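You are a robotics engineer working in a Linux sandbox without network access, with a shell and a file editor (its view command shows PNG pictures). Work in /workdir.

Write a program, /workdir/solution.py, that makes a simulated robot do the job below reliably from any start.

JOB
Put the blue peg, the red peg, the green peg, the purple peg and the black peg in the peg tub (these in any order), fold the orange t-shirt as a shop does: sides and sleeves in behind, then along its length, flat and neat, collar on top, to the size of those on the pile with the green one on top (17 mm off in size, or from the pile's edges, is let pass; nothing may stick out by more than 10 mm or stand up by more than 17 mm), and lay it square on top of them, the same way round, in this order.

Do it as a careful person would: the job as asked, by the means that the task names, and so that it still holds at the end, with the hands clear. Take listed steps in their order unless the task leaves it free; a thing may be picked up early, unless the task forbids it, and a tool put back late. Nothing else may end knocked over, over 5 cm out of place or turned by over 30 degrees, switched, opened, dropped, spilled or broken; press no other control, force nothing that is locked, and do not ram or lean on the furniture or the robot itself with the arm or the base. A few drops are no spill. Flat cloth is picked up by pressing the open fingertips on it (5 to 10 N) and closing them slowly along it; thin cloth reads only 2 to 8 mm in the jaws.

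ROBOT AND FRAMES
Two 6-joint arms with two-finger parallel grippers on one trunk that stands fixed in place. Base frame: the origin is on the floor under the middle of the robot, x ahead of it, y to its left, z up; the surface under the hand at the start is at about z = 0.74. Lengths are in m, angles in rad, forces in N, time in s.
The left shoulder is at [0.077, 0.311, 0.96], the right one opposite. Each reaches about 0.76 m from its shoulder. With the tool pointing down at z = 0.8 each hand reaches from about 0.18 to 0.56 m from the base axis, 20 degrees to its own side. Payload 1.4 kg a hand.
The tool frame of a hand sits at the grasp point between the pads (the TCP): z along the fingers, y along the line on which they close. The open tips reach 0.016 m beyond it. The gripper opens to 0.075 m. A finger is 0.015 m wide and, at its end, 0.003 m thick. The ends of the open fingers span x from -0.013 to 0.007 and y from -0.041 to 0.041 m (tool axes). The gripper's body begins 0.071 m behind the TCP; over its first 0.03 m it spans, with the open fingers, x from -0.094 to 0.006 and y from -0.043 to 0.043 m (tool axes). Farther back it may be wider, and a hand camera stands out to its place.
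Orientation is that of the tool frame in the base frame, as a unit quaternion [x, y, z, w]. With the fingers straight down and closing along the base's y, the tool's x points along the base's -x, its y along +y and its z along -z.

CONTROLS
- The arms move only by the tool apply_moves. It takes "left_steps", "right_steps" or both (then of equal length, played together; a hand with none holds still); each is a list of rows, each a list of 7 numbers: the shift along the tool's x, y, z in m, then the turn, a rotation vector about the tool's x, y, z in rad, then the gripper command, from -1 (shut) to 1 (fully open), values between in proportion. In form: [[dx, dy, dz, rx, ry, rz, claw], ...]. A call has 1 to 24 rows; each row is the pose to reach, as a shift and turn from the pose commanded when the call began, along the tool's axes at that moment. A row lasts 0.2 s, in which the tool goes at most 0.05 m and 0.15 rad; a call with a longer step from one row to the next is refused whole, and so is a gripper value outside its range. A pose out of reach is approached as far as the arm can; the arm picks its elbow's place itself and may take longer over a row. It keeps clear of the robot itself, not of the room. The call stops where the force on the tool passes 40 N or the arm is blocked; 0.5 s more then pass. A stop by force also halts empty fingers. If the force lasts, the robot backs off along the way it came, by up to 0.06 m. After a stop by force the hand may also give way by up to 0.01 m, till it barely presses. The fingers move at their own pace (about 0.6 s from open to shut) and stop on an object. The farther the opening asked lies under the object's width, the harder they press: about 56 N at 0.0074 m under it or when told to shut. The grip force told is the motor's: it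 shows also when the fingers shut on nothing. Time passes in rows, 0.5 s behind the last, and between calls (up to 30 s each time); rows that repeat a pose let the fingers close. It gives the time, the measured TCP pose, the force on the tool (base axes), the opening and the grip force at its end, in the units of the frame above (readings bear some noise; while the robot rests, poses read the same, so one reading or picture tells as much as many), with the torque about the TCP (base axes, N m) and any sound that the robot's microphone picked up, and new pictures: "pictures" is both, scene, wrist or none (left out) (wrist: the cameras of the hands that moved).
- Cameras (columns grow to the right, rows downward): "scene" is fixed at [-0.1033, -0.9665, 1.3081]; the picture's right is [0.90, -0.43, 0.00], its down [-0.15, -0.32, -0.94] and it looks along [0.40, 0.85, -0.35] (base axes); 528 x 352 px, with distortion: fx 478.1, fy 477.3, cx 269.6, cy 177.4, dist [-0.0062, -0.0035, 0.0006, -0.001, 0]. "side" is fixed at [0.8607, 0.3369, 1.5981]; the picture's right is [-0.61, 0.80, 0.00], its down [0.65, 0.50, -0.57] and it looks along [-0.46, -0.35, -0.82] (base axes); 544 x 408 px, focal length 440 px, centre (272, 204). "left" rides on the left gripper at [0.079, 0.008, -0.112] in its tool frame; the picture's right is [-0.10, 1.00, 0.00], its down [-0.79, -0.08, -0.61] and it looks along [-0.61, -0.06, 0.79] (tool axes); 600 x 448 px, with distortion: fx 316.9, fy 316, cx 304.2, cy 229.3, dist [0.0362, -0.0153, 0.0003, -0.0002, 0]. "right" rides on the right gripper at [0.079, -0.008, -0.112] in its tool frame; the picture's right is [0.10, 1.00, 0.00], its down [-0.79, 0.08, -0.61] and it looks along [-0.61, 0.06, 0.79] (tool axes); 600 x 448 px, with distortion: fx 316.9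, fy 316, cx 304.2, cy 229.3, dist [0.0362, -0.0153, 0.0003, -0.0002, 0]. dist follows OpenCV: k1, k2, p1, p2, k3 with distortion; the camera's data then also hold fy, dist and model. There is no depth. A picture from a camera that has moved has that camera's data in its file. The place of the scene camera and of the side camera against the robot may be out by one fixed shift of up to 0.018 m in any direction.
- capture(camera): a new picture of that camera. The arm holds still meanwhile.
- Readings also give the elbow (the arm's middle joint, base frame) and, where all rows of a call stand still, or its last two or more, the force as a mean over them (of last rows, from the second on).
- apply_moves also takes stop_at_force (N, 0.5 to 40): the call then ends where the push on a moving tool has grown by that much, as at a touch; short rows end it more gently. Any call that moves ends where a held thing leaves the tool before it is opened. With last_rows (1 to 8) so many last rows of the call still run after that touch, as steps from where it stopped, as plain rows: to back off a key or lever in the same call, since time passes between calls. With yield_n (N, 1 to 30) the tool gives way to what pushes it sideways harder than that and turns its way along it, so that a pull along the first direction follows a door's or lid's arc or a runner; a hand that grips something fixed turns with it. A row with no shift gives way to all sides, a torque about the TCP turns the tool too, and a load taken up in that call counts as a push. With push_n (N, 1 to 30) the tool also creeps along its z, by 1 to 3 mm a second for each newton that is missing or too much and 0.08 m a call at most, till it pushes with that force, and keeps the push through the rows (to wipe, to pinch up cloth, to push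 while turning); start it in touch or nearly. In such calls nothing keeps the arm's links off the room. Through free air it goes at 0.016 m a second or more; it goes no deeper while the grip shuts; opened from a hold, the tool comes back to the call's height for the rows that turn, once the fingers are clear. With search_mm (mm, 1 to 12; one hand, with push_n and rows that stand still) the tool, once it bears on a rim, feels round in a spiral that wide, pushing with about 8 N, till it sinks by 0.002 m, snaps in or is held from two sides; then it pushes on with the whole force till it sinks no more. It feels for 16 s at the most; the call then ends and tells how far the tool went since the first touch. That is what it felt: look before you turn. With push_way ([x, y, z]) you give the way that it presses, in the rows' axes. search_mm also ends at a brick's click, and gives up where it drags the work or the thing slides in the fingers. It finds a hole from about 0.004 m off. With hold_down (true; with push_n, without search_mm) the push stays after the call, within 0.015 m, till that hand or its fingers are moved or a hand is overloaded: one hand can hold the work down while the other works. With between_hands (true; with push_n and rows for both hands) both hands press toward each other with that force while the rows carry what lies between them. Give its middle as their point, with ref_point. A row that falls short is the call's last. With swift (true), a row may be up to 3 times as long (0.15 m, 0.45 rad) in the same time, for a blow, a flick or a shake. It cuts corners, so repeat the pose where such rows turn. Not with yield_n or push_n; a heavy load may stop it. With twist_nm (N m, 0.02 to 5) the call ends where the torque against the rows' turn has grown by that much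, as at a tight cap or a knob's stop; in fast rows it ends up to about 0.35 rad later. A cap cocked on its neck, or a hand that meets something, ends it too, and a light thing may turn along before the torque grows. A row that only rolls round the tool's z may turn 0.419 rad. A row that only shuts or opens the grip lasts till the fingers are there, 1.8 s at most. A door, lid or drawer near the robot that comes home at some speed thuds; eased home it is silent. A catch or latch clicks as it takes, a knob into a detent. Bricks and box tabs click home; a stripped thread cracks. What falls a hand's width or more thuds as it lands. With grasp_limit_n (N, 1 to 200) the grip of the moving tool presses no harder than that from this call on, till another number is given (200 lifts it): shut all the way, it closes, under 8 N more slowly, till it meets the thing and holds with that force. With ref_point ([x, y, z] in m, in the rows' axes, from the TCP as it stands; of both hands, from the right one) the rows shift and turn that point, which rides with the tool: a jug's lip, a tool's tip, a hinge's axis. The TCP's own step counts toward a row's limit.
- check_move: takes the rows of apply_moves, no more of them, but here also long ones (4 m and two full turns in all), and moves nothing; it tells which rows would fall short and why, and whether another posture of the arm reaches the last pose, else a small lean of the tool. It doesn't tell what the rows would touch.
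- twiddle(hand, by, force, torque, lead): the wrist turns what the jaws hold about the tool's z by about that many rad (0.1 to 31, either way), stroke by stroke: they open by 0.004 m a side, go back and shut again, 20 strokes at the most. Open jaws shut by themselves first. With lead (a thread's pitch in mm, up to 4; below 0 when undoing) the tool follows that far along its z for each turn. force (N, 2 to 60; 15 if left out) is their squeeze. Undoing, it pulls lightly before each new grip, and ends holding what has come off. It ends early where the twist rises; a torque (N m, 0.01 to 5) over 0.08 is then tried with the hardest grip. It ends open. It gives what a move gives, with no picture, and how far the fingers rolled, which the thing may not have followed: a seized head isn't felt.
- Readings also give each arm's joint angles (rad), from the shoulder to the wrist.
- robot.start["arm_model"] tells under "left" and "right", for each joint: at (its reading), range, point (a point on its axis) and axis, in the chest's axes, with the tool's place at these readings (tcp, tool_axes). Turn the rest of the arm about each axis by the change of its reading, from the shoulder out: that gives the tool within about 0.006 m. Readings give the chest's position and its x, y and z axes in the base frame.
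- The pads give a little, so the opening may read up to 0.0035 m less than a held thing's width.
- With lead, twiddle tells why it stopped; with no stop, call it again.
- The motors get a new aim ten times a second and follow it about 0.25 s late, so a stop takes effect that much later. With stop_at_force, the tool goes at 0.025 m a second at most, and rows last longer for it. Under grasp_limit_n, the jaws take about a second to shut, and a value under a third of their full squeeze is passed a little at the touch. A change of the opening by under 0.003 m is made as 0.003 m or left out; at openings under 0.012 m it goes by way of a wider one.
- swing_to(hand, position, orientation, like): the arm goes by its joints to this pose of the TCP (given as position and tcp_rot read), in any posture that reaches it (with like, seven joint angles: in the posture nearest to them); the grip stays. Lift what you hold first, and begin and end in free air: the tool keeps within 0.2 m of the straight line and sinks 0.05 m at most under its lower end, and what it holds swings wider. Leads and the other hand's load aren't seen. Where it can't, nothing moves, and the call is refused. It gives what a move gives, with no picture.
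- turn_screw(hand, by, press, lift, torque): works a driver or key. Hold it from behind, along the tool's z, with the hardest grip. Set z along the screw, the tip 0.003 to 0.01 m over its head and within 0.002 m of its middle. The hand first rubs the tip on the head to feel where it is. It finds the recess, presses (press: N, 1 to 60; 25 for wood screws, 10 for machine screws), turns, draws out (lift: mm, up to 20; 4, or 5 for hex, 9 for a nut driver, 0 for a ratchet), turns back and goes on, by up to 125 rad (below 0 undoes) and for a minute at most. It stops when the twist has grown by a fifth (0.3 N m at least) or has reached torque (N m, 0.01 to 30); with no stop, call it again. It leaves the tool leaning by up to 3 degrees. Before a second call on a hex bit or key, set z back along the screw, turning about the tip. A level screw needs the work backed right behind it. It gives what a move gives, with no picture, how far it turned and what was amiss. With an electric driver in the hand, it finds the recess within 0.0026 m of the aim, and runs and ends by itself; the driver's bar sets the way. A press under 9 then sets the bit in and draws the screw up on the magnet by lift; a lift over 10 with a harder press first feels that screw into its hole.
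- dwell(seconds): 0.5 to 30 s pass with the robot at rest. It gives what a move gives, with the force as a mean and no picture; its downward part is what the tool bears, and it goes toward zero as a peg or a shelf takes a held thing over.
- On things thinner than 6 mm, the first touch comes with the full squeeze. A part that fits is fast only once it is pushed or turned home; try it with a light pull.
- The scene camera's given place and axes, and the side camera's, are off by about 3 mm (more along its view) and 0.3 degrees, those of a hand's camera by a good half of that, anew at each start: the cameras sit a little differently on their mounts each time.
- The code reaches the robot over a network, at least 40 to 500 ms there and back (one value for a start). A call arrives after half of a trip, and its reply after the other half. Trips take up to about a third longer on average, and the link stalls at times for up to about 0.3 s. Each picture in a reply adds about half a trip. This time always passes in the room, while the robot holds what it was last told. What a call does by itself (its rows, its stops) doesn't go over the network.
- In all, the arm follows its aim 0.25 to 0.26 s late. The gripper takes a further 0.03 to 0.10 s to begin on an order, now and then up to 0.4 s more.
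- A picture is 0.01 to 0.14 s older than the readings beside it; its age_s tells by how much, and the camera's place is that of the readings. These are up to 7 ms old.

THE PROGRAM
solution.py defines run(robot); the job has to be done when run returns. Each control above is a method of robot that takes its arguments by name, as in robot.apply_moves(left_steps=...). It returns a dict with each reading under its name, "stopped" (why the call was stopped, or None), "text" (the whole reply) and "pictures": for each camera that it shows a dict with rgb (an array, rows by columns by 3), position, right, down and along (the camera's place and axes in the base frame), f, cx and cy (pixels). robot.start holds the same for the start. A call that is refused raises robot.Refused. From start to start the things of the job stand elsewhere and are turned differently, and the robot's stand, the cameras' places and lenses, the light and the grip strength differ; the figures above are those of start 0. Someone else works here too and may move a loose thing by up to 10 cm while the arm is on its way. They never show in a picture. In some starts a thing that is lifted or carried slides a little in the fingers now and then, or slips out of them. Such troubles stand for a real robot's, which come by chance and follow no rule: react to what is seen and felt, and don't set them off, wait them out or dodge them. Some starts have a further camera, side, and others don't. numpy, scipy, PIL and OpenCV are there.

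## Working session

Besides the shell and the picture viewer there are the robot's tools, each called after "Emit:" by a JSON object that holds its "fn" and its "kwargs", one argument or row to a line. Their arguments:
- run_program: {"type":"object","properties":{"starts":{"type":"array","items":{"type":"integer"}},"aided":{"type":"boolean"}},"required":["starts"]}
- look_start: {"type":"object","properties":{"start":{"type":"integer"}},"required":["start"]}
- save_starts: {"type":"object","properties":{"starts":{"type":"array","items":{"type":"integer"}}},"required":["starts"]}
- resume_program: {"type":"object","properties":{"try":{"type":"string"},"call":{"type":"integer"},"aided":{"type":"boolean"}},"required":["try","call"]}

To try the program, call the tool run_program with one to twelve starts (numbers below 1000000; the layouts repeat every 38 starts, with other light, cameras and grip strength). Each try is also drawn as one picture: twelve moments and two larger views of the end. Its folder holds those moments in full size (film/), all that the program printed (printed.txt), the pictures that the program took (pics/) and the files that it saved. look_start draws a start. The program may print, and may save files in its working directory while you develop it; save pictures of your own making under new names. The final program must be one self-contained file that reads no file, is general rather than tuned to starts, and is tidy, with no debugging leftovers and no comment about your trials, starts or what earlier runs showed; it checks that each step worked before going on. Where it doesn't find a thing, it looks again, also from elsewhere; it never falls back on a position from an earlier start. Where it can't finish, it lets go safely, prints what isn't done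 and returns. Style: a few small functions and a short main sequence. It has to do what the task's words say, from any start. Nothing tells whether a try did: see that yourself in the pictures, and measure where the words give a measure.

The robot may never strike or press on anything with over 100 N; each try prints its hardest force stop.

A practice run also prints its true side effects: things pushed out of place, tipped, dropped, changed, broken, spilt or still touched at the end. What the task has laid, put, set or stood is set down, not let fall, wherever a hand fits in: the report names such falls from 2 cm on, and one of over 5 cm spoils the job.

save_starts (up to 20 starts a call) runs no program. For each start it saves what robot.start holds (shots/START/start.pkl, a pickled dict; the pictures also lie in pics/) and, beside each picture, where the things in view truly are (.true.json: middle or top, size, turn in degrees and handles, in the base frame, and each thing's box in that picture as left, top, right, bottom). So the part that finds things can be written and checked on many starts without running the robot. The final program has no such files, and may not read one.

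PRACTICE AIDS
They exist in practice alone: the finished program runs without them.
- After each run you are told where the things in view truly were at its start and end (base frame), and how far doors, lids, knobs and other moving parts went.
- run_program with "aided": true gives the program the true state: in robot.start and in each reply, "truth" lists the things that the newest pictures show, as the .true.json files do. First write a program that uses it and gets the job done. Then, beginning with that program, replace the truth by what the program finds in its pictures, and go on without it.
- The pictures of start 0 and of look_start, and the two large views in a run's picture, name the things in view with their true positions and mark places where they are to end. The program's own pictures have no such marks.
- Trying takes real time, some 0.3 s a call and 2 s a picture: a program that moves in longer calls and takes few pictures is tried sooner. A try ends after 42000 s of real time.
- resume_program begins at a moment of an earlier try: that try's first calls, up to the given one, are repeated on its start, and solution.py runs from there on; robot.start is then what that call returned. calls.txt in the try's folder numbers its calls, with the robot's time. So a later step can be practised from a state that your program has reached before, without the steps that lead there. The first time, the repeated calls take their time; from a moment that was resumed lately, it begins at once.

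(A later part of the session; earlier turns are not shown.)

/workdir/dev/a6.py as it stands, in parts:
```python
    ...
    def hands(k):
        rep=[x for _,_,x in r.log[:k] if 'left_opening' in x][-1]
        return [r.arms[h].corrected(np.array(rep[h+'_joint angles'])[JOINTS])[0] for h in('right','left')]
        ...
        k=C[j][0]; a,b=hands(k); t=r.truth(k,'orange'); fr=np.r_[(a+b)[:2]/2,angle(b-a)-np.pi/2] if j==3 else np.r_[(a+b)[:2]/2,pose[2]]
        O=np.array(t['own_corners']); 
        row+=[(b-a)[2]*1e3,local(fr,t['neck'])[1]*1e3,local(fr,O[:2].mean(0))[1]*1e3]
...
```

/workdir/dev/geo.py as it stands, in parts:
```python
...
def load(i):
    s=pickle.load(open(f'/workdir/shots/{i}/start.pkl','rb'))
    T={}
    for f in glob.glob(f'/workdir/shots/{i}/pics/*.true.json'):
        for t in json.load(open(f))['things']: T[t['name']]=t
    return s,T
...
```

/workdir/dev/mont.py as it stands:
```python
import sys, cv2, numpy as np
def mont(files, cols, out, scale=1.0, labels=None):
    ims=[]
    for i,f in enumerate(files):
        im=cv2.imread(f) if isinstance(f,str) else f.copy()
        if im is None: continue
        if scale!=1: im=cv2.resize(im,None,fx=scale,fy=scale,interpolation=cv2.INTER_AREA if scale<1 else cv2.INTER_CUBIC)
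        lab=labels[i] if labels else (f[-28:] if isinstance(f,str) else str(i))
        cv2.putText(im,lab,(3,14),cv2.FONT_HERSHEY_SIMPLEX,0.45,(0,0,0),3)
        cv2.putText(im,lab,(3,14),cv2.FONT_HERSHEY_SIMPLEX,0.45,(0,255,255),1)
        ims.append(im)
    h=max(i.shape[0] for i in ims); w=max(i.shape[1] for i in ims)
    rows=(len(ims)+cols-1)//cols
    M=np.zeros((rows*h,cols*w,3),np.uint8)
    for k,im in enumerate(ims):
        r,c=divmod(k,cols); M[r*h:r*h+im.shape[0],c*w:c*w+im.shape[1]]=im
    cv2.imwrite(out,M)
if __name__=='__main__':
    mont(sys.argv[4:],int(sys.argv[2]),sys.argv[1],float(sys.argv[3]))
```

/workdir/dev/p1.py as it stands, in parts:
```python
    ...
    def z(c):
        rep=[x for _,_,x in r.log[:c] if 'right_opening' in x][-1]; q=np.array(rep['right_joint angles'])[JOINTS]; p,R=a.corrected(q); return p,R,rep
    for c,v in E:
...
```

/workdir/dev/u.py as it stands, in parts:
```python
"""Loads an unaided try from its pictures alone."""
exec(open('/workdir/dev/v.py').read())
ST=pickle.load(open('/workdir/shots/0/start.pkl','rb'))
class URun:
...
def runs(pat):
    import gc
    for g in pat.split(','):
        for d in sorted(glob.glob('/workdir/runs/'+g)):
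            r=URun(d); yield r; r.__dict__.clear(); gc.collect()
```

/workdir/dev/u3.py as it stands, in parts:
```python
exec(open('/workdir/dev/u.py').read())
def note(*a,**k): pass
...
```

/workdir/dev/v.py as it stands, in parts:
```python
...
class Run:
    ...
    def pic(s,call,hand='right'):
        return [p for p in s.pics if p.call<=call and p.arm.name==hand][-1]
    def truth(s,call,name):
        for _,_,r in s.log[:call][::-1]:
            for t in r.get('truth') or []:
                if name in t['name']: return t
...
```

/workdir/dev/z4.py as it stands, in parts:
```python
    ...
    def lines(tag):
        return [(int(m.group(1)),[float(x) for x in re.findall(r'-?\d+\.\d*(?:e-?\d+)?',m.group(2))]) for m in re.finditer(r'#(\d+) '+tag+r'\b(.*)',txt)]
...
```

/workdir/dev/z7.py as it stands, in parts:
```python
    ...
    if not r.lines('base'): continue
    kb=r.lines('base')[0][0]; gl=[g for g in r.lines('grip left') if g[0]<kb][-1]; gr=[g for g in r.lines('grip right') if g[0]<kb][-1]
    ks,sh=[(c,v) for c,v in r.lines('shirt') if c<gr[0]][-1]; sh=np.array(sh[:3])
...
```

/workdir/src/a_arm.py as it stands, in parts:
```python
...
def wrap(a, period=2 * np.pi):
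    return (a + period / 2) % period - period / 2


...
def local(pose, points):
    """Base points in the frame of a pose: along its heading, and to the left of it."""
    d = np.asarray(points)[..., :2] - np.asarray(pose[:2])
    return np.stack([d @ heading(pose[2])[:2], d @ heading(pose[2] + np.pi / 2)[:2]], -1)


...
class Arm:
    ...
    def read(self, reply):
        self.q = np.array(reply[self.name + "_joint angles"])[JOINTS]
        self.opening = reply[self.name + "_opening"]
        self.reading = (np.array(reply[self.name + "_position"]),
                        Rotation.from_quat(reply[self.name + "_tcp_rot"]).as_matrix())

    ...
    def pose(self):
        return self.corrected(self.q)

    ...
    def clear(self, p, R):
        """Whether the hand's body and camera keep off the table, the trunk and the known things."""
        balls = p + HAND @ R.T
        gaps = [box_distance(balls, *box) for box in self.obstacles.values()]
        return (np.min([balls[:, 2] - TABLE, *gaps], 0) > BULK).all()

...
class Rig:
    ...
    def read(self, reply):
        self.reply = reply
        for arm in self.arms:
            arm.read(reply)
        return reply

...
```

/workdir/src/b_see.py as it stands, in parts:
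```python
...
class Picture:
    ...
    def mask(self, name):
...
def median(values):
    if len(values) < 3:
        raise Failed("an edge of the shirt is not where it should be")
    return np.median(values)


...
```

View /workdir/dev/a.png

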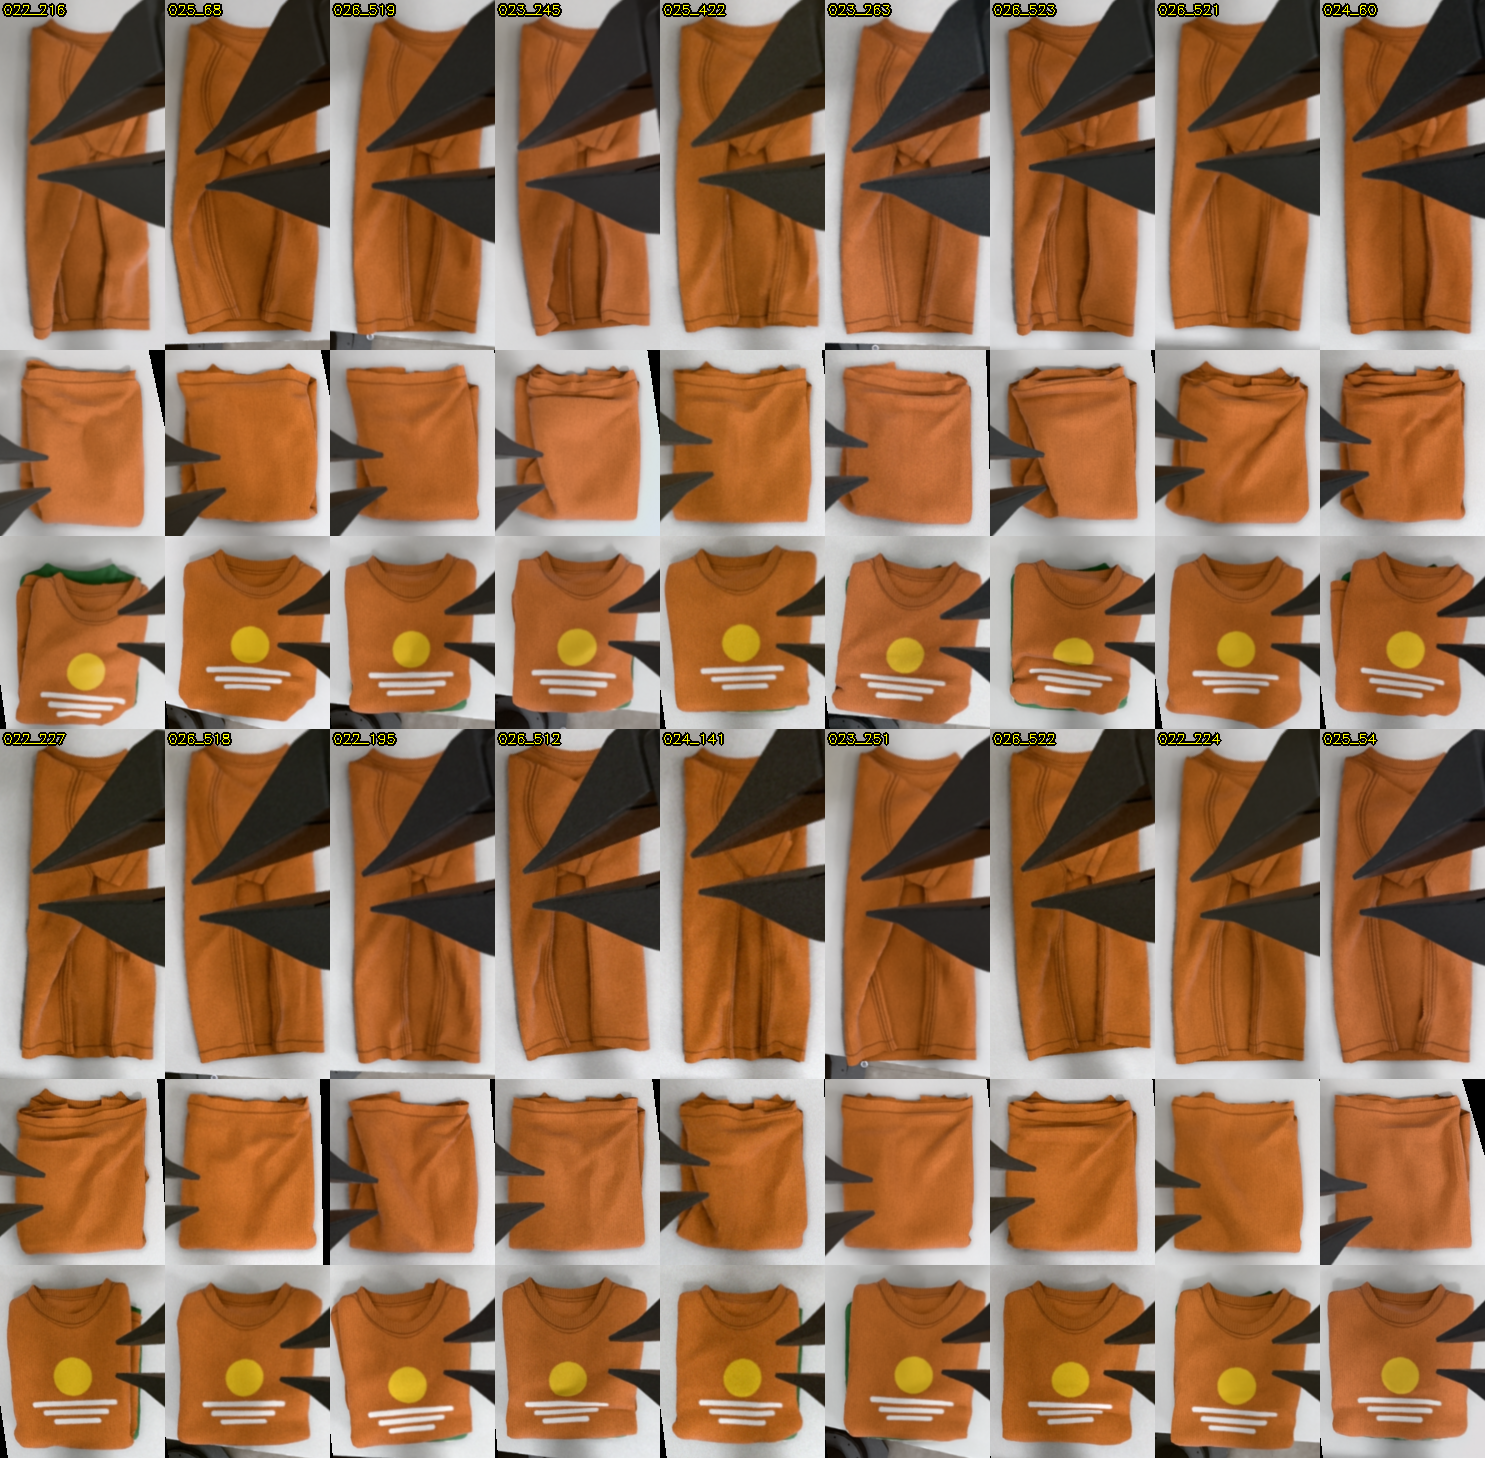

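```bash
cd /workdir; cat > dev/u5.py <<'E'
import pickle,sys,numpy as np
np.set_printoptions(precision=2,suppress=True,linewidth=200)
A=pickle.load(open('/tmp/A.pkl','rb'))+pickle.load(open('/tmp/B.pkl','rb'))
X={}
for a in A:
    W=a['R']+a['L']; v=dict(Wh=W[0],W13=W[1],W22=W[2],W31=W[3],W39=W[4],Rh=a['R'][0],Lh=a['L'][0],L13=a['L'][1],L22=a['L'][2],R22=a['R'][2],t0=a['tops'][0],t1=a['tops'][1],t2=a['tops'][2],pl=a['ps'][0],pw=a['ps'][1],ll=a['ls'][0],lw=a['ls'][1],pcL=a['pc'][0],pcR=a['pc'][1],lcL=a['lc'][0],lcR=a['lc'][1],x=a['sh'][0],y=a['sh'][1],yaw=a['sh'][2])
    for k in v: X.setdefault(k,[]).append(v[k])
X={k:np.array(v) for k,v in X.items()}
def cor(a,b): m=~np.isnan(a+b); return np.corrcoef(a[m],b[m])[0,1]
for t in 't1 t2 pcL lcR lw ll pl'.split(): print(t,'%.1f±%.1f'%(np.nanmean(X[t]),np.nanstd(X[t])),' '.join('%s:%.2f'%(k,cor(X[t],X[k])) for k in X if k!=t and abs(cor(X[t],X[k]))>0.24))
for b in('022','023','024','025','026'):
    m=np.array([a['name'].startswith(b) for a in A]); print(b,' '.join('%s %.0f±%.0f'%(k,X[k][m].mean(),X[k][m].std()) for k in 'Wh W13 W22 W31 W39 Rh Lh pw lw ll pcL'.split()))
for t in('lw','t1','t2'):
  for ks in(['Wh','W39'],['Wh','W22','W39'],['Rh','Lh','W39']):
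    m=~np.isnan(X[t]); M=np.c_[np.array([X[k][m]-X[k].mean() for k in ks]).T,np.ones(m.sum())]; c=np.linalg.lstsq(M,X[t][m],rcond=None)[0]; print(t,ks,c,'res %.1f'%(M@c-X[t][m]).std())
E
python3 dev/u5.py
```

```text
t1 40.3±5.2 Wh:-0.58 W13:-0.52 W22:-0.45 W31:-0.44 W39:-0.30 Rh:-0.37 Lh:-0.47 L13:-0.34 R22:-0.43 t2:0.57 pw:-0.62 lw:-0.26 pcL:0.49 lcL:0.27 lcR:0.56
t2 34.5±3.4 Wh:-0.43 W13:-0.28 Rh:-0.29 Lh:-0.34 t0:0.26 t1:0.57 pw:-0.43 lw:-0.46 pcL:0.27 lcL:0.36
pcL 15.3±11.2 Wh:-0.29 Lh:-0.24 t1:0.49 t2:0.27 ll:-0.30 lcR:0.56
lcR 19.1±8.3 Wh:-0.35 Lh:-0.36 t1:0.56 pw:-0.29 pcL:0.56
lw 192.8±9.2 Wh:0.53 W13:0.58 W22:0.60 W31:0.54 W39:0.47 Rh:0.40 Lh:0.33 L13:0.50 L22:0.54 R22:0.25 t0:-0.25 t1:-0.26 t2:-0.46 pw:0.47
ll 227.9±5.9 Wh:0.32 Lh:0.31 pl:0.38 pcL:-0.30
pl 220.3±4.2 ll:0.38
022 Wh 183±8 W13 184±8 W22 177±6 W31 174±5 W39 173±3 Rh 95±3 Lh 88±7 pw 184±6 lw 192±8 ll 232±8 pcL 13±10
023 Wh 179±9 W13 182±8 W22 178±7 W31 173±5 W39 171±3 Rh 95±5 Lh 85±8 pw 182±7 lw 188±6 ll 228±3 pcL 16±10
024 Wh 180±8 W13 184±8 W22 179±6 W31 173±4 W39 172±4 Rh 96±4 Lh 85±7 pw 183±5 lw 190±9 ll 227±4 pcL 16±12
025 Wh 190±6 W13 196±4 W22 192±4 W31 186±3 W39 185±5 Rh 100±3 Lh 90±4 pw 196±5 lw 201±8 ll 226±5 pcL 14±10
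026 Wh 177±5 W13 185±5 W22 184±5 W31 181±4 W39 181±4 Rh 94±6 Lh 83±8 pw 188±5 lw 194±9 ll 226±7 pcL 17±13
lw ['Wh', 'W39'] [  0.46   0.42 192.85] res 7.3
lw ['Wh', 'W22', 'W39'] [  0.29   0.38   0.2  192.85] res 7.1
lw ['Rh', 'Lh', 'W39'] [  0.65   0.39   0.4  192.85] res 7.2
t1 ['Wh', 'W39'] [-0.35 -0.   40.73] res 4.2
t1 ['Wh', 'W22', 'W39'] [-0.33 -0.04  0.01 40.71] res 4.2
t1 ['Rh', 'Lh', 'W39'] [-0.41 -0.33  0.   40.76] res 4.2
t2 ['Wh', 'W39'] [-0.19  0.04 34.75] res 3.1
t2 ['Wh', 'W22', 'W39'] [-0.24  0.1  -0.01 34.82] res 3.0
t2 ['Rh', 'Lh', 'W39'] [-0.24 -0.18  0.05 34.78] res 3.1
```

```bash
cd /workdir; cat > dev/u6.py <<'E'
exec(open('/workdir/dev/u.py').read())
import gc
F=[];L=[]
for n in sys.argv[1:]:
    d=glob.glob('/workdir/runs/'+n.replace('_','_start'))[0]
    r=URun(d) if n>'026' else Run(d.split('/')[-1])
    Ls=[i for i,p in enumerate(r.pics) if p.arm.name=='left']
    if n>'026': probe=max(i for i in Ls if i<Ls[-1] and r.pics[i].mask('green').sum()>8000); hem=max(i for i in Ls if i<probe)
    else:
        kb=r.lines('base')[0][0]; gl=[g for g in r.lines('grip left') if g[0]<kb][-1][0]; hem=max(i for i in Ls if r.pics[i].call<=gl)
    cut=lambda p,x,y,w=300,h=224: cv2.resize(p.rgb[y:y+h,x:x+w,::-1],(380,284),interpolation=cv2.INTER_CUBIC)
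    def at_hem(p):
        m=p.mask('orange'); ys,xs=np.nonzero(m); return m,xs,ys
    for i,k in((hem-3,'lo'),(hem-2,'hi'),(hem-1,'hi'),(hem,'lo')):
        p=r.pics[i]; m,xs,ys=at_hem(p); x=np.percentile(xs,1)-30 if k=='lo' else np.percentile(xs,99)-270; sel=(xs>x)&(xs<x+300)
        F+=[cut(p,int(np.clip(x,0,300)),int(np.clip(np.median(ys[sel])-112,0,224)))]; L+=[n]
    r.__dict__.clear(); gc.collect()
mont(F,4,'/workdir/dev/a.png',1,L)
E
timeout 200 python3 dev/u6.py 026_523 022_216 023_245 023_251 026_519 026_514
```

```text
(no output)
```

View /workdir/dev/a.png

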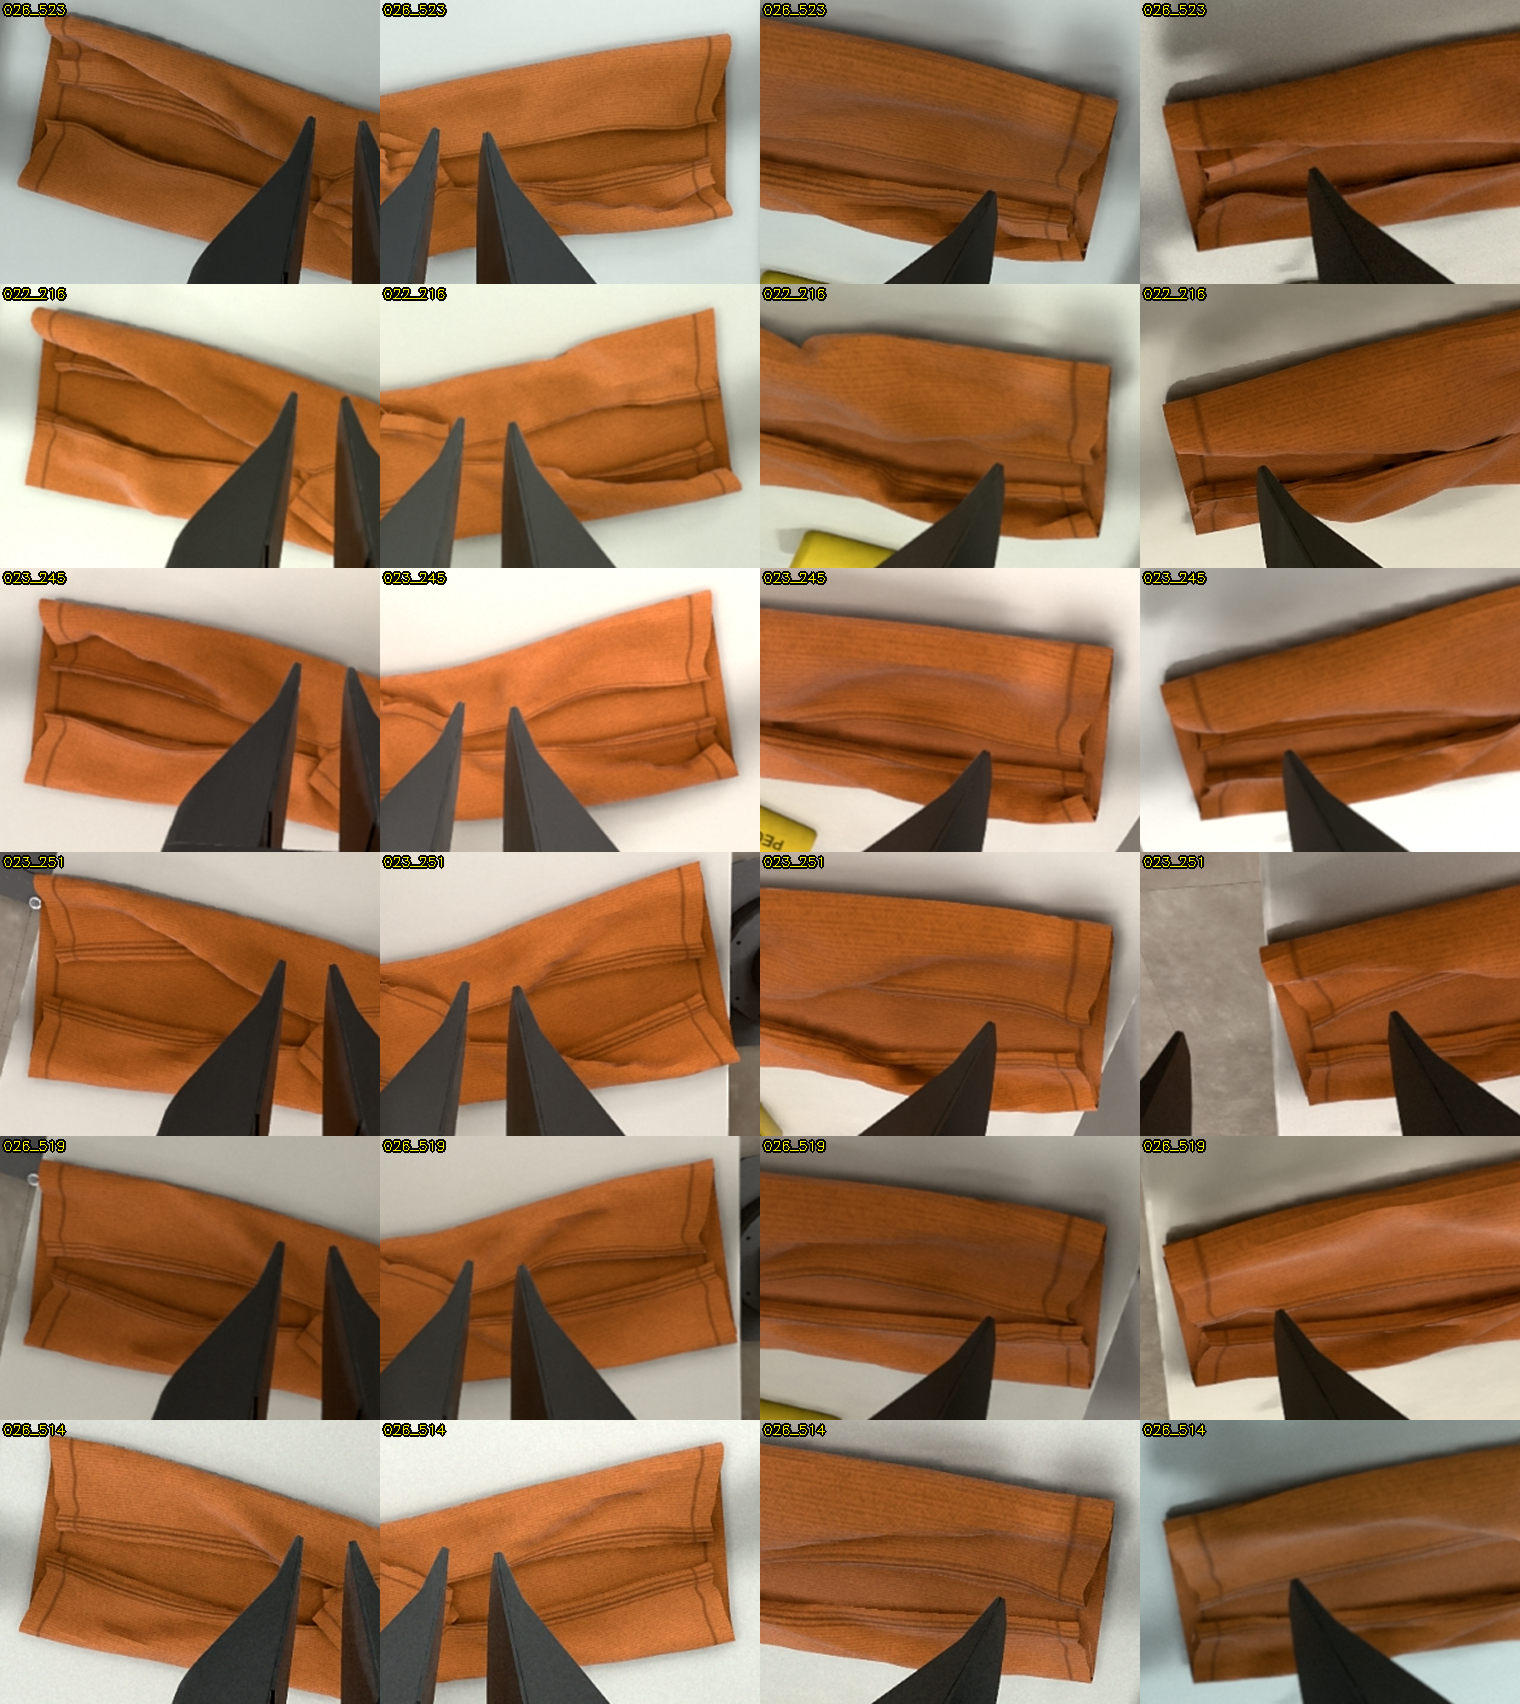

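```bash
cd /workdir; F=""; for s in 422 423 54 424 430; do F="$F $(ls runs/025_start$s/*carried.jpg | tail -8 | head -6)"; done; python3 dev/mont.py dev/a.png 6 0.45 $F
```

```text
(no output)
```

View /workdir/dev/a.png

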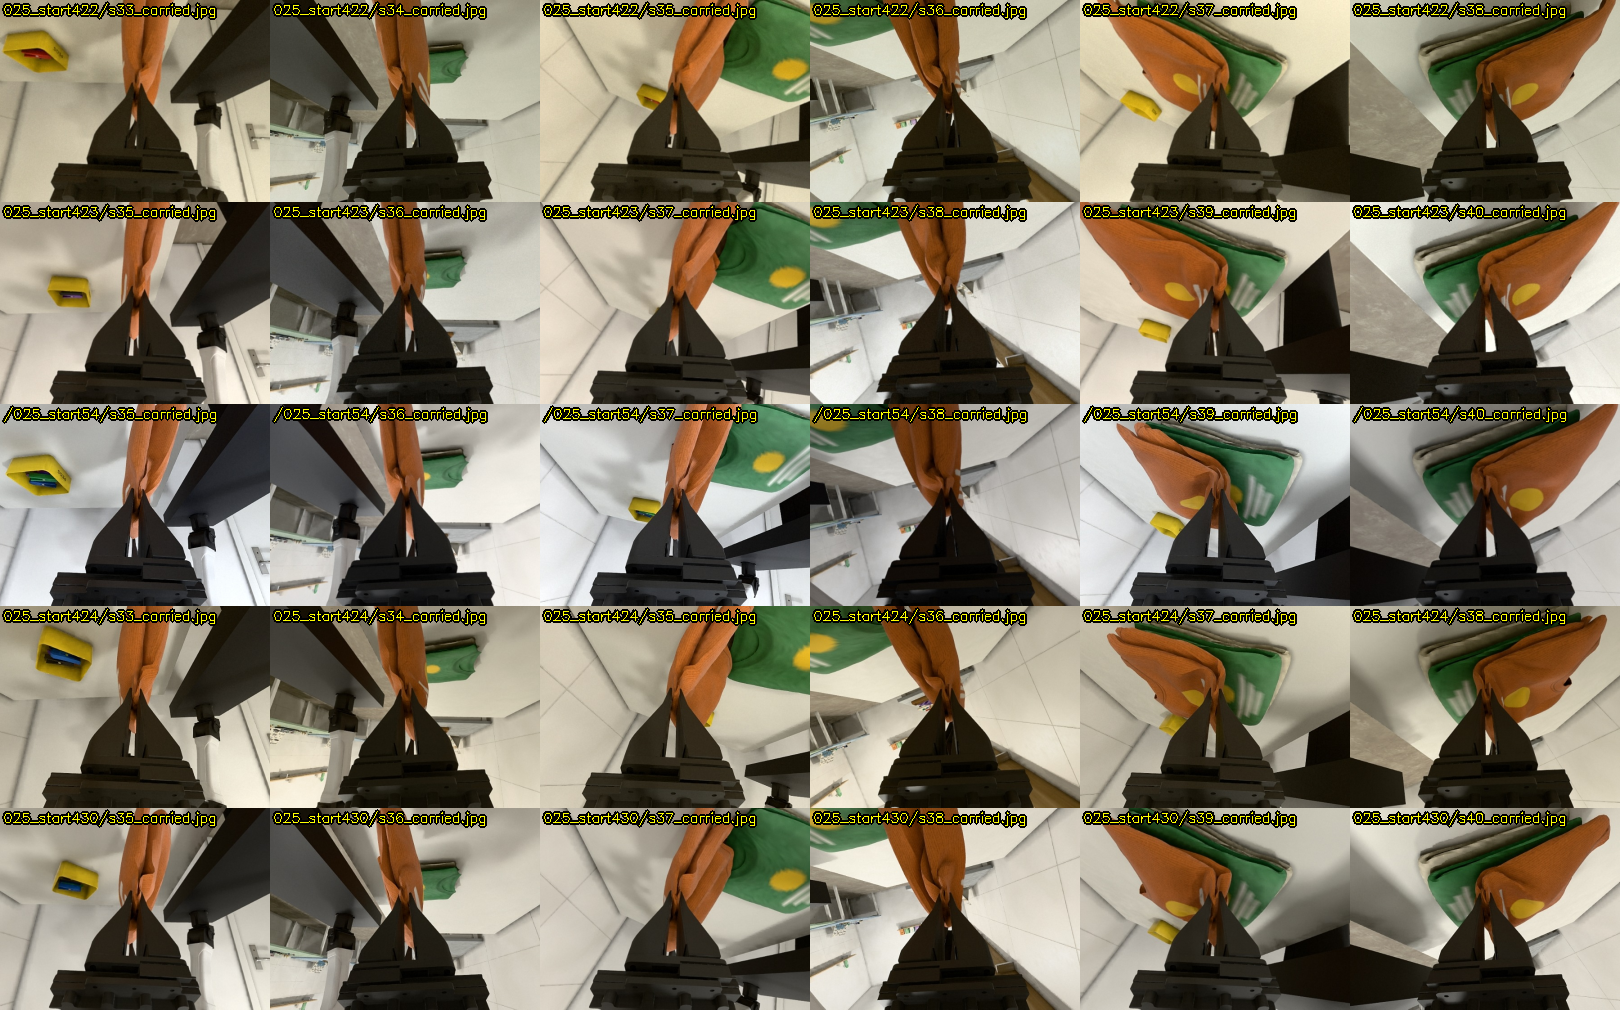

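```bash
cd /workdir; cat > dev/u7.py <<'E'
exec(open('/workdir/dev/v.py').read())
import gc
D={a['name']:a for a in pickle.load(open('/tmp/A.pkl','rb'))+pickle.load(open('/tmp/B.pkl','rb'))}
X={}
for d in sorted(sum((glob.glob('/workdir/runs/'+g) for g in '022*,023*,024*,025*'.split(',')),[])):
    r=Run(d.split('/')[-1])
    if not r.lines('LAID'): continue
    a=D[r.name]; c=r.lines('LAID')[0][0]; P=[(k,v) for k,v in r.lines('packet') if k<=c]; pile=np.array([v for k,v in r.lines('pile') if k<c][-1][:3])
    def own(k,pose,s):
        t=r.truth(k,'orange'); C=local(pose,t['own_corners'])-local(pose,t['neck']); return C*[1,s]*1e3
    b=own(P[-2][0],np.array(P[-2][1][:3]),1); e=own(P[-1][0],np.array(P[-1][1][:3]),-1)
    def hands(k):
        rep=[x for _,_,x in r.log[:k] if 'left_opening' in x][-1]; out=[]
        for h in('left','right'): r.arms[h].read(rep); out.append(r.arms[h].pose()[0])
        return np.array(out),rep
    ks=[k for k,_ in r.lines('carried') if P[-2][0]<k<c][::2]; k0=[k for k,_ in r.lines('shut') if k<c][-1]
    H=[hands(k) for k in [k0]+ks]; sep=[np.linalg.norm(h[0]-h[1])*1e3 for h,_ in H]; dz=[(h[0][2]-h[1][2])*1e3 for h,_ in H]; du=[np.subtract(*local(pile,h)[:,0])*1e3 for h,_ in H]
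    W=a['R']+a['L']; res=a['ls'][1]-(192.85+0.46*(W[0]-182)+0.42*(W[4]-176))
    v=dict(res=res,lw=a['ls'][1],slL=e[2,1]-b[2,1],slR=-(e[3,1]-b[3,1]),slLu=e[2,0]-b[2,0],slRu=e[3,0]-b[3,0],bL=b[2,1],bR=-b[3,1],bLu=b[2,0],bRu=b[3,0],hem_b=b[:2,1].mean(),hem_d=(e-b)[:2,1].mean(),hem_u=b[:2,0].mean(),hem_du=(e-b)[:2,0].mean(),
      sep0=sep[0],dsep2=sep[2]-sep[0],dsep3=sep[3]-sep[0],dsep4=sep[4]-sep[0],dz0=dz[0],dz2=dz[2]-dz[0],dz3=dz[3]-dz[0],dz4=dz[4]-dz[0],du3=du[3],du4=du[4],z3=(H[3][0][:,2].mean()-H[0][0][:,2].mean())*1e3,z4=(H[4][0][:,2].mean()-H[0][0][:,2].mean())*1e3,
      oL=H[2][1]['left_opening']*1e3,oR=H[2][1]['right_opening']*1e3,far=r.lines('far')[0][1][0]*1e3,t1=a['tops'][1],t2=a['tops'][2],pl=a['ps'][0],pw=a['ps'][1],ll=a['ls'][0],R39=a['R'][4],L39=a['L'][4],pileyaw=pile[2],turn=wrap(P[-2][1][2]-np.pi-pile[2]),pilex=pile[0],piley=pile[1],
      eF=-a['edges'][0,0]-114.5,eC=a['edges'][1,0]-114.5,eR=-a['edges'][0,1]-96.5,eL=a['edges'][1,1]-96.5)
    for k in v: X.setdefault(k,[]).append(v[k])
    r.__dict__.clear(); gc.collect()
X={k:np.array(v) for k,v in X.items()}; pickle.dump(X,open('/tmp/X.pkl','wb'))
print(' '.join('%s %.1f±%.1f |'%(k,v.mean(),v.std()) for k,v in X.items()))
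for t in 'res slL slR hem_d t2 eF eC eR eL'.split(): print(t,'::',' '.join('%s:%.2f'%(k,np.corrcoef(X[t],X[k])[0,1]) for k in X if k!=t and abs(np.corrcoef(X[t],X[k])[0,1])>0.27))
E
timeout 250 python3 dev/u7.py
```

```text
res -0.5±7.0 | lw 192.7±9.2 | slL 4.5±9.9 | slR 4.7±8.2 | slLu 13.6±9.8 | slRu 16.5±9.5 | bL -64.7±10.1 | bR -54.4±9.2 | bLu -89.3±6.3 | bRu -93.1±5.4 | hem_b 2.9±8.1 | hem_d -4.9±13.1 | hem_u 2.4±9.5 | hem_du -20.9±7.3 | sep0 122.2±7.3 | dsep2 0.9±2.3 | dsep3 4.4±5.1 | dsep4 5.4±5.6 | dz0 0.9±3.1 | dz2 -1.4±5.3 | dz3 1.4±6.4 | dz4 -5.6±5.3 | du3 1.1±4.6 | du4 2.2±4.5 | z3 192.4±6.5 | z4 75.3±2.9 | oL 6.3±0.8 | oR 6.3±0.9 | far 39.1±4.1 | t1 40.3±5.2 | t2 34.5±3.4 | pl 220.8±4.2 | pw 186.3±8.3 | ll 228.3±5.6 | R39 91.9±9.0 | L39 83.5±8.1 | pileyaw 0.1±0.1 | turn -0.1±0.1 | pilex 0.4±0.0 | piley -0.2±0.0 | eF 2.1±6.7 | eC -0.7±6.8 | eR -1.2±7.3 | eL 2.8±6.3 |
res :: lw:0.75 slR:0.28 slRu:0.29 hem_d:-0.42 hem_u:0.28 t2:-0.30 eF:-0.32 eR:0.38 eL:0.51
slL :: slR:-0.48 slLu:0.52 bR:0.43 bLu:-0.29 bRu:-0.27 hem_d:0.60 hem_du:-0.28 sep0:0.34 dz0:-0.40 far:0.30 pw:0.41 ll:0.36 piley:0.33
slR :: res:0.28 slL:-0.48 bL:0.33 bR:-0.39 bRu:0.57 hem_d:-0.30 z3:-0.28 ll:-0.32
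hem_d :: res:-0.42 slL:0.60 slR:-0.30 bR:0.34 du3:-0.28 pw:0.33
t2 :: res:-0.30 lw:-0.46 dz0:0.42 z3:-0.29 t1:0.57 pw:-0.43 eF:0.32 eC:-0.29 eR:-0.32
eF :: res:-0.32 lw:-0.35 oL:0.29 t1:0.34 t2:0.32 pl:0.44 ll:0.34 pilex:0.37 eC:-0.61 eR:-0.28
eC :: dz0:-0.33 du3:-0.29 oL:-0.36 far:0.34 t1:-0.34 t2:-0.29 ll:0.45 piley:0.33 eF:-0.61
eR :: res:0.38 lw:0.62 slRu:0.38 bR:0.51 dsep3:0.39 dsep4:0.39 t2:-0.32 pw:0.47 R39:0.29 piley:0.28 eF:-0.28
eL :: res:0.51 lw:0.55 slLu:0.40 sep0:0.34 du4:-0.32 oR:-0.27
```

```bash
cd /workdir; for n in 022_start216 023_start245 023_start251 022_start227 024_start238 022_start222 023_start416; do echo $n; sed -n '/right edge off/,/saved strip/p' runs/$n/dev.txt | cut -c14-150; done; cat > dev/u8.py <<'E'
exec(open('/workdir/dev/u.py').read())
import gc
F=[];L=[]
for n in sys.argv[1:]:
    d=glob.glob('/workdir/runs/'+n.replace('_','_start'))[0]
    r=Run(d.split('/')[-1]); c=r.lines('corner 1')[-1][0]; s=[k for k,_ in r.lines('shirt') if k>c][0]
    for p in [r.pic(c)]+[p for p in r.pics if c<p.call<=s][:1]: F+=[p.rgb[...,::-1].copy()]; L+=[n]
    r.__dict__.clear(); gc.collect()
mont(F,4,'/workdir/dev/a.png',0.64,L)
E
timeout 100 python3 dev/u8.py 022_216 023_245 023_251 022_227 024_238 025_429
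```

```text
022_start216
#175 right edge off [0.0026 0.0031]
#177 corner 1 [0.    0.166] line 0.0853 off [ 0.0035 -0.0035]
SHORT 182  row 3 (row 3: the arm would meet the robot's body; short by 0.006 m and 0.017 rad)
#183 touch err [0.3 0.7 1.2] tilt 5 Fz 4.5 open 0.0343 grip 0.1
#184 shut err [-2.   1.5 -0. ] tilt 3 Fz 3.5 open 0.0035 grip 14.5
#185 laid err [-5.7 -3.  -1.7] tilt 14 Fz 2.8 open 0.0033 grip 14.5
#188 corner 1 [0.3444 0.2615] line 0.086 off [-0.0088 -0.014 ]
#190 touch err [-1.5 -1.8 -1.2] tilt 11 Fz 9.8 open 0.0341 grip 0.0
#191 shut err [-0.8  6.7  1.1] tilt 10 Fz 4.6 open 0.0024 grip 58.1
#192 laid err [-4.5 -1.  -0.2] tilt 20 Fz 0.7 open 0.0024 grip 57.9
#197 shirt [ 0.2378 -0.3077  0.0048] [-0.0137 -0.0057  0.0219] top 0.778
saved strip call 197
023_start245
#142 right edge off [0.0055 0.0021]
#144 corner 1 [0.    0.166] line 0.0834 off [ 0.0037 -0.0032]
#148 touch err [-4.3 -1.7 -2.3] tilt 4 Fz 13.2 open 0.0342 grip 0.1
#149 shut err [-2.7  5.3 -0.7] tilt 3 Fz 4.6 open 0.0033 grip 16.0
#150 laid err [ 1.  -0.4 -1.7] tilt 15 Fz 1.5 open 0.003 grip 15.3
#153 corner 1 [0.3444 0.2615] line 0.0866 off [ 0.0003 -0.0151]
#158 touch err [-9.5 -4.  -0.6] tilt 14 Fz 8.3 open 0.0342 grip 0.1
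#159 shut err [-6.4  6.3  1. ] tilt 14 Fz 5.3 open 0.0033 grip 11.4
#160 laid err [-3.3 -1.6  1.7] tilt 28 Fz 0.4 open 0.0033 grip 10.9
#166 shirt [ 0.2851 -0.3426  0.0284] [-0.0078  0.0085 -0.0203] top 0.775
saved strip call 166
023_start251
#152 right edge off [0.0068 0.0041]
#154 corner 1 [0.    0.166] line 0.0825 off [ 0.0003 -0.004 ]
#157 touch err [-3.9 -3.1 -1.7] tilt 4 Fz 12.3 open 0.0341 grip 0.1
#158 shut err [-3.5  1.9 -0.8] tilt 3 Fz 4.3 open 0.0038 grip 9.2
#159 laid err [-7.  -2.8 -3.5] tilt 14 Fz 1.2 open 0.0036 grip 7.9
#162 corner 1 [0.3444 0.2615] line 0.0853 off [-0.0139 -0.0156]
#166 touch err [-0.5  0.6  1.1] tilt 20 Fz 12.3 open 0.0333 grip 0.1
#167 shut err [1.6 7.5 2.1] tilt 21 Fz 7.2 open 0.0023 grip 56.8
#168 laid err [-2.3 -2.  -2.6] tilt 28 Fz 1.8 open 0.0021 grip 56.8
#174 shirt [ 0.285  -0.2973  0.0713] [-0.0138 -0.0039  0.0156] top 0.773
saved strip call 174
022_start227
#164 right edge off [0.0116 0.0044]
#166 corner 1 [0.    0.166] line 0.0795 off [ 0.0037 -0.0131]
#169 touch err [2.7 1.1 3.9] tilt 4 Fz 13.6 open 0.0338 grip 0.2
#170 shut err [3.7 8.4 4.5] tilt 3 Fz 8.2 open 0.0025 grip 27.3
#171 laid err [-1.3 -5.9 -4. ] tilt 13 Fz 1.8 open 0.0027 grip 27.1
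#174 corner 1 [0.3444 0.2615] line 0.0851 off [-0.014  -0.0273]
#179 touch err [-1.   0.6  3.3] tilt 20 Fz 0.4 open 0.0336 grip 0.1
#180 shut err [0.8 5.9 4.7] tilt 21 Fz 2.0 open 0.0032 grip 26.4
#181 laid err [ 6.   0.2 19.1] tilt 22 Fz 0.4 open 0.0032 grip 26.0
#186 shirt [ 0.2455 -0.239   0.0713] [-0.0088 -0.0116  0.0406] top 0.776
saved strip call 186
024_start238
#164 right edge off [0.008 0.001]
#166 corner 1 [0.    0.166] line 0.0818 off [ 0.0011 -0.0088]
#171 touch err [-2.7 -4.4  0.3] tilt 5 Fz 11.3 open 0.0333 grip 0.0
#172 shut err [-0.7 -2.   1.4] tilt 5 Fz 4.2 open 0.0035 grip 14.8
#173 laid err [-9.3 -5.  -2.1] tilt 13 Fz 2.0 open 0.0035 grip 14.3
#176 corner 1 [0.3444 0.2615] line 0.0873 off [-0.0196 -0.0058]
#181 touch err [-4.1 -1.9 -0.4] tilt 20 Fz 10.2 open 0.0339 grip 0.1
#182 shut err [-3.4  6.1  1.4] tilt 20 Fz 5.5 open 0.0019 grip 58.8
#183 laid err [-2.6 -0.3  4.1] tilt 21 Fz 1.1 open 0.0019 grip 59.6
#188 shirt [ 0.2556 -0.2429 -0.001 ] [-0.0145 -0.0099  0.0547] top 0.773
saved strip call 188
022_start222
#160 right edge off [ 0.0061 -0.0005]
#162 corner 1 [0.    0.166] line 0.083 off [ 0.0054 -0.0039]
#165 touch err [-5.6 -6.9 -3.9] tilt 5 Fz 10.2 open 0.0339 grip 0.0
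#166 shut err [-2.  -3.4 -2.5] tilt 5 Fz 2.2 open 0.0032 grip 58.9
#167 laid err [-11.3  -9.   -4.8] tilt 13 Fz 3.3 open 0.0032 grip 59.4
#170 corner 1 [0.3444 0.2615] line 0.0883 off [-0.0183 -0.0146]
#174 touch err [-4.9 -1.8 -1.3] tilt 24 Fz 10.7 open 0.0333 grip 0.1
#175 shut err [0.  7.3 0.2] tilt 26 Fz 5.8 open 0.0023 grip 7.2
#176 laid err [-4.5 -2.  -2.6] tilt 17 Fz 0.6 open 0.0023 grip 6.8
#181 shirt [ 0.2402 -0.1854 -0.0273] [-0.0111  0.0007  0.0188] top 0.776
saved strip call 181
023_start416
#165 right edge off [0.0049 0.0057]
#167 corner 1 [0.    0.166] line 0.0838 off [ 0.0012 -0.0079]
#170 touch err [-2.8 -4.  -1.9] tilt 7 Fz 12.1 open 0.0341 grip 0.0
#171 shut err [-1.1 -0.6 -0.2] tilt 6 Fz 4.4 open 0.0037 grip 13.4
#172 laid err [-10.1  -5.5  -5.6] tilt 15 Fz 2.9 open 0.0037 grip 13.0
#175 corner 1 [0.3444 0.2615] line 0.0843 off [-0.0128 -0.0044]
#180 touch err [-9.4 -5.  -2.8] tilt 24 Fz 11.1 open 0.0341 grip 0.1
#181 shut err [-5.7  3.6 -1.2] tilt 25 Fz 4.7 open 0.0019 grip 51.3
#182 laid err [-3.7 -3.  -1.6] tilt 17 Fz -0.6 open 0.0015 grip 52.1
#187 shirt [ 0.2502 -0.2126  0.0494] [-0.0126 -0.0085  0.0516] top 0.775
saved strip call 187
```

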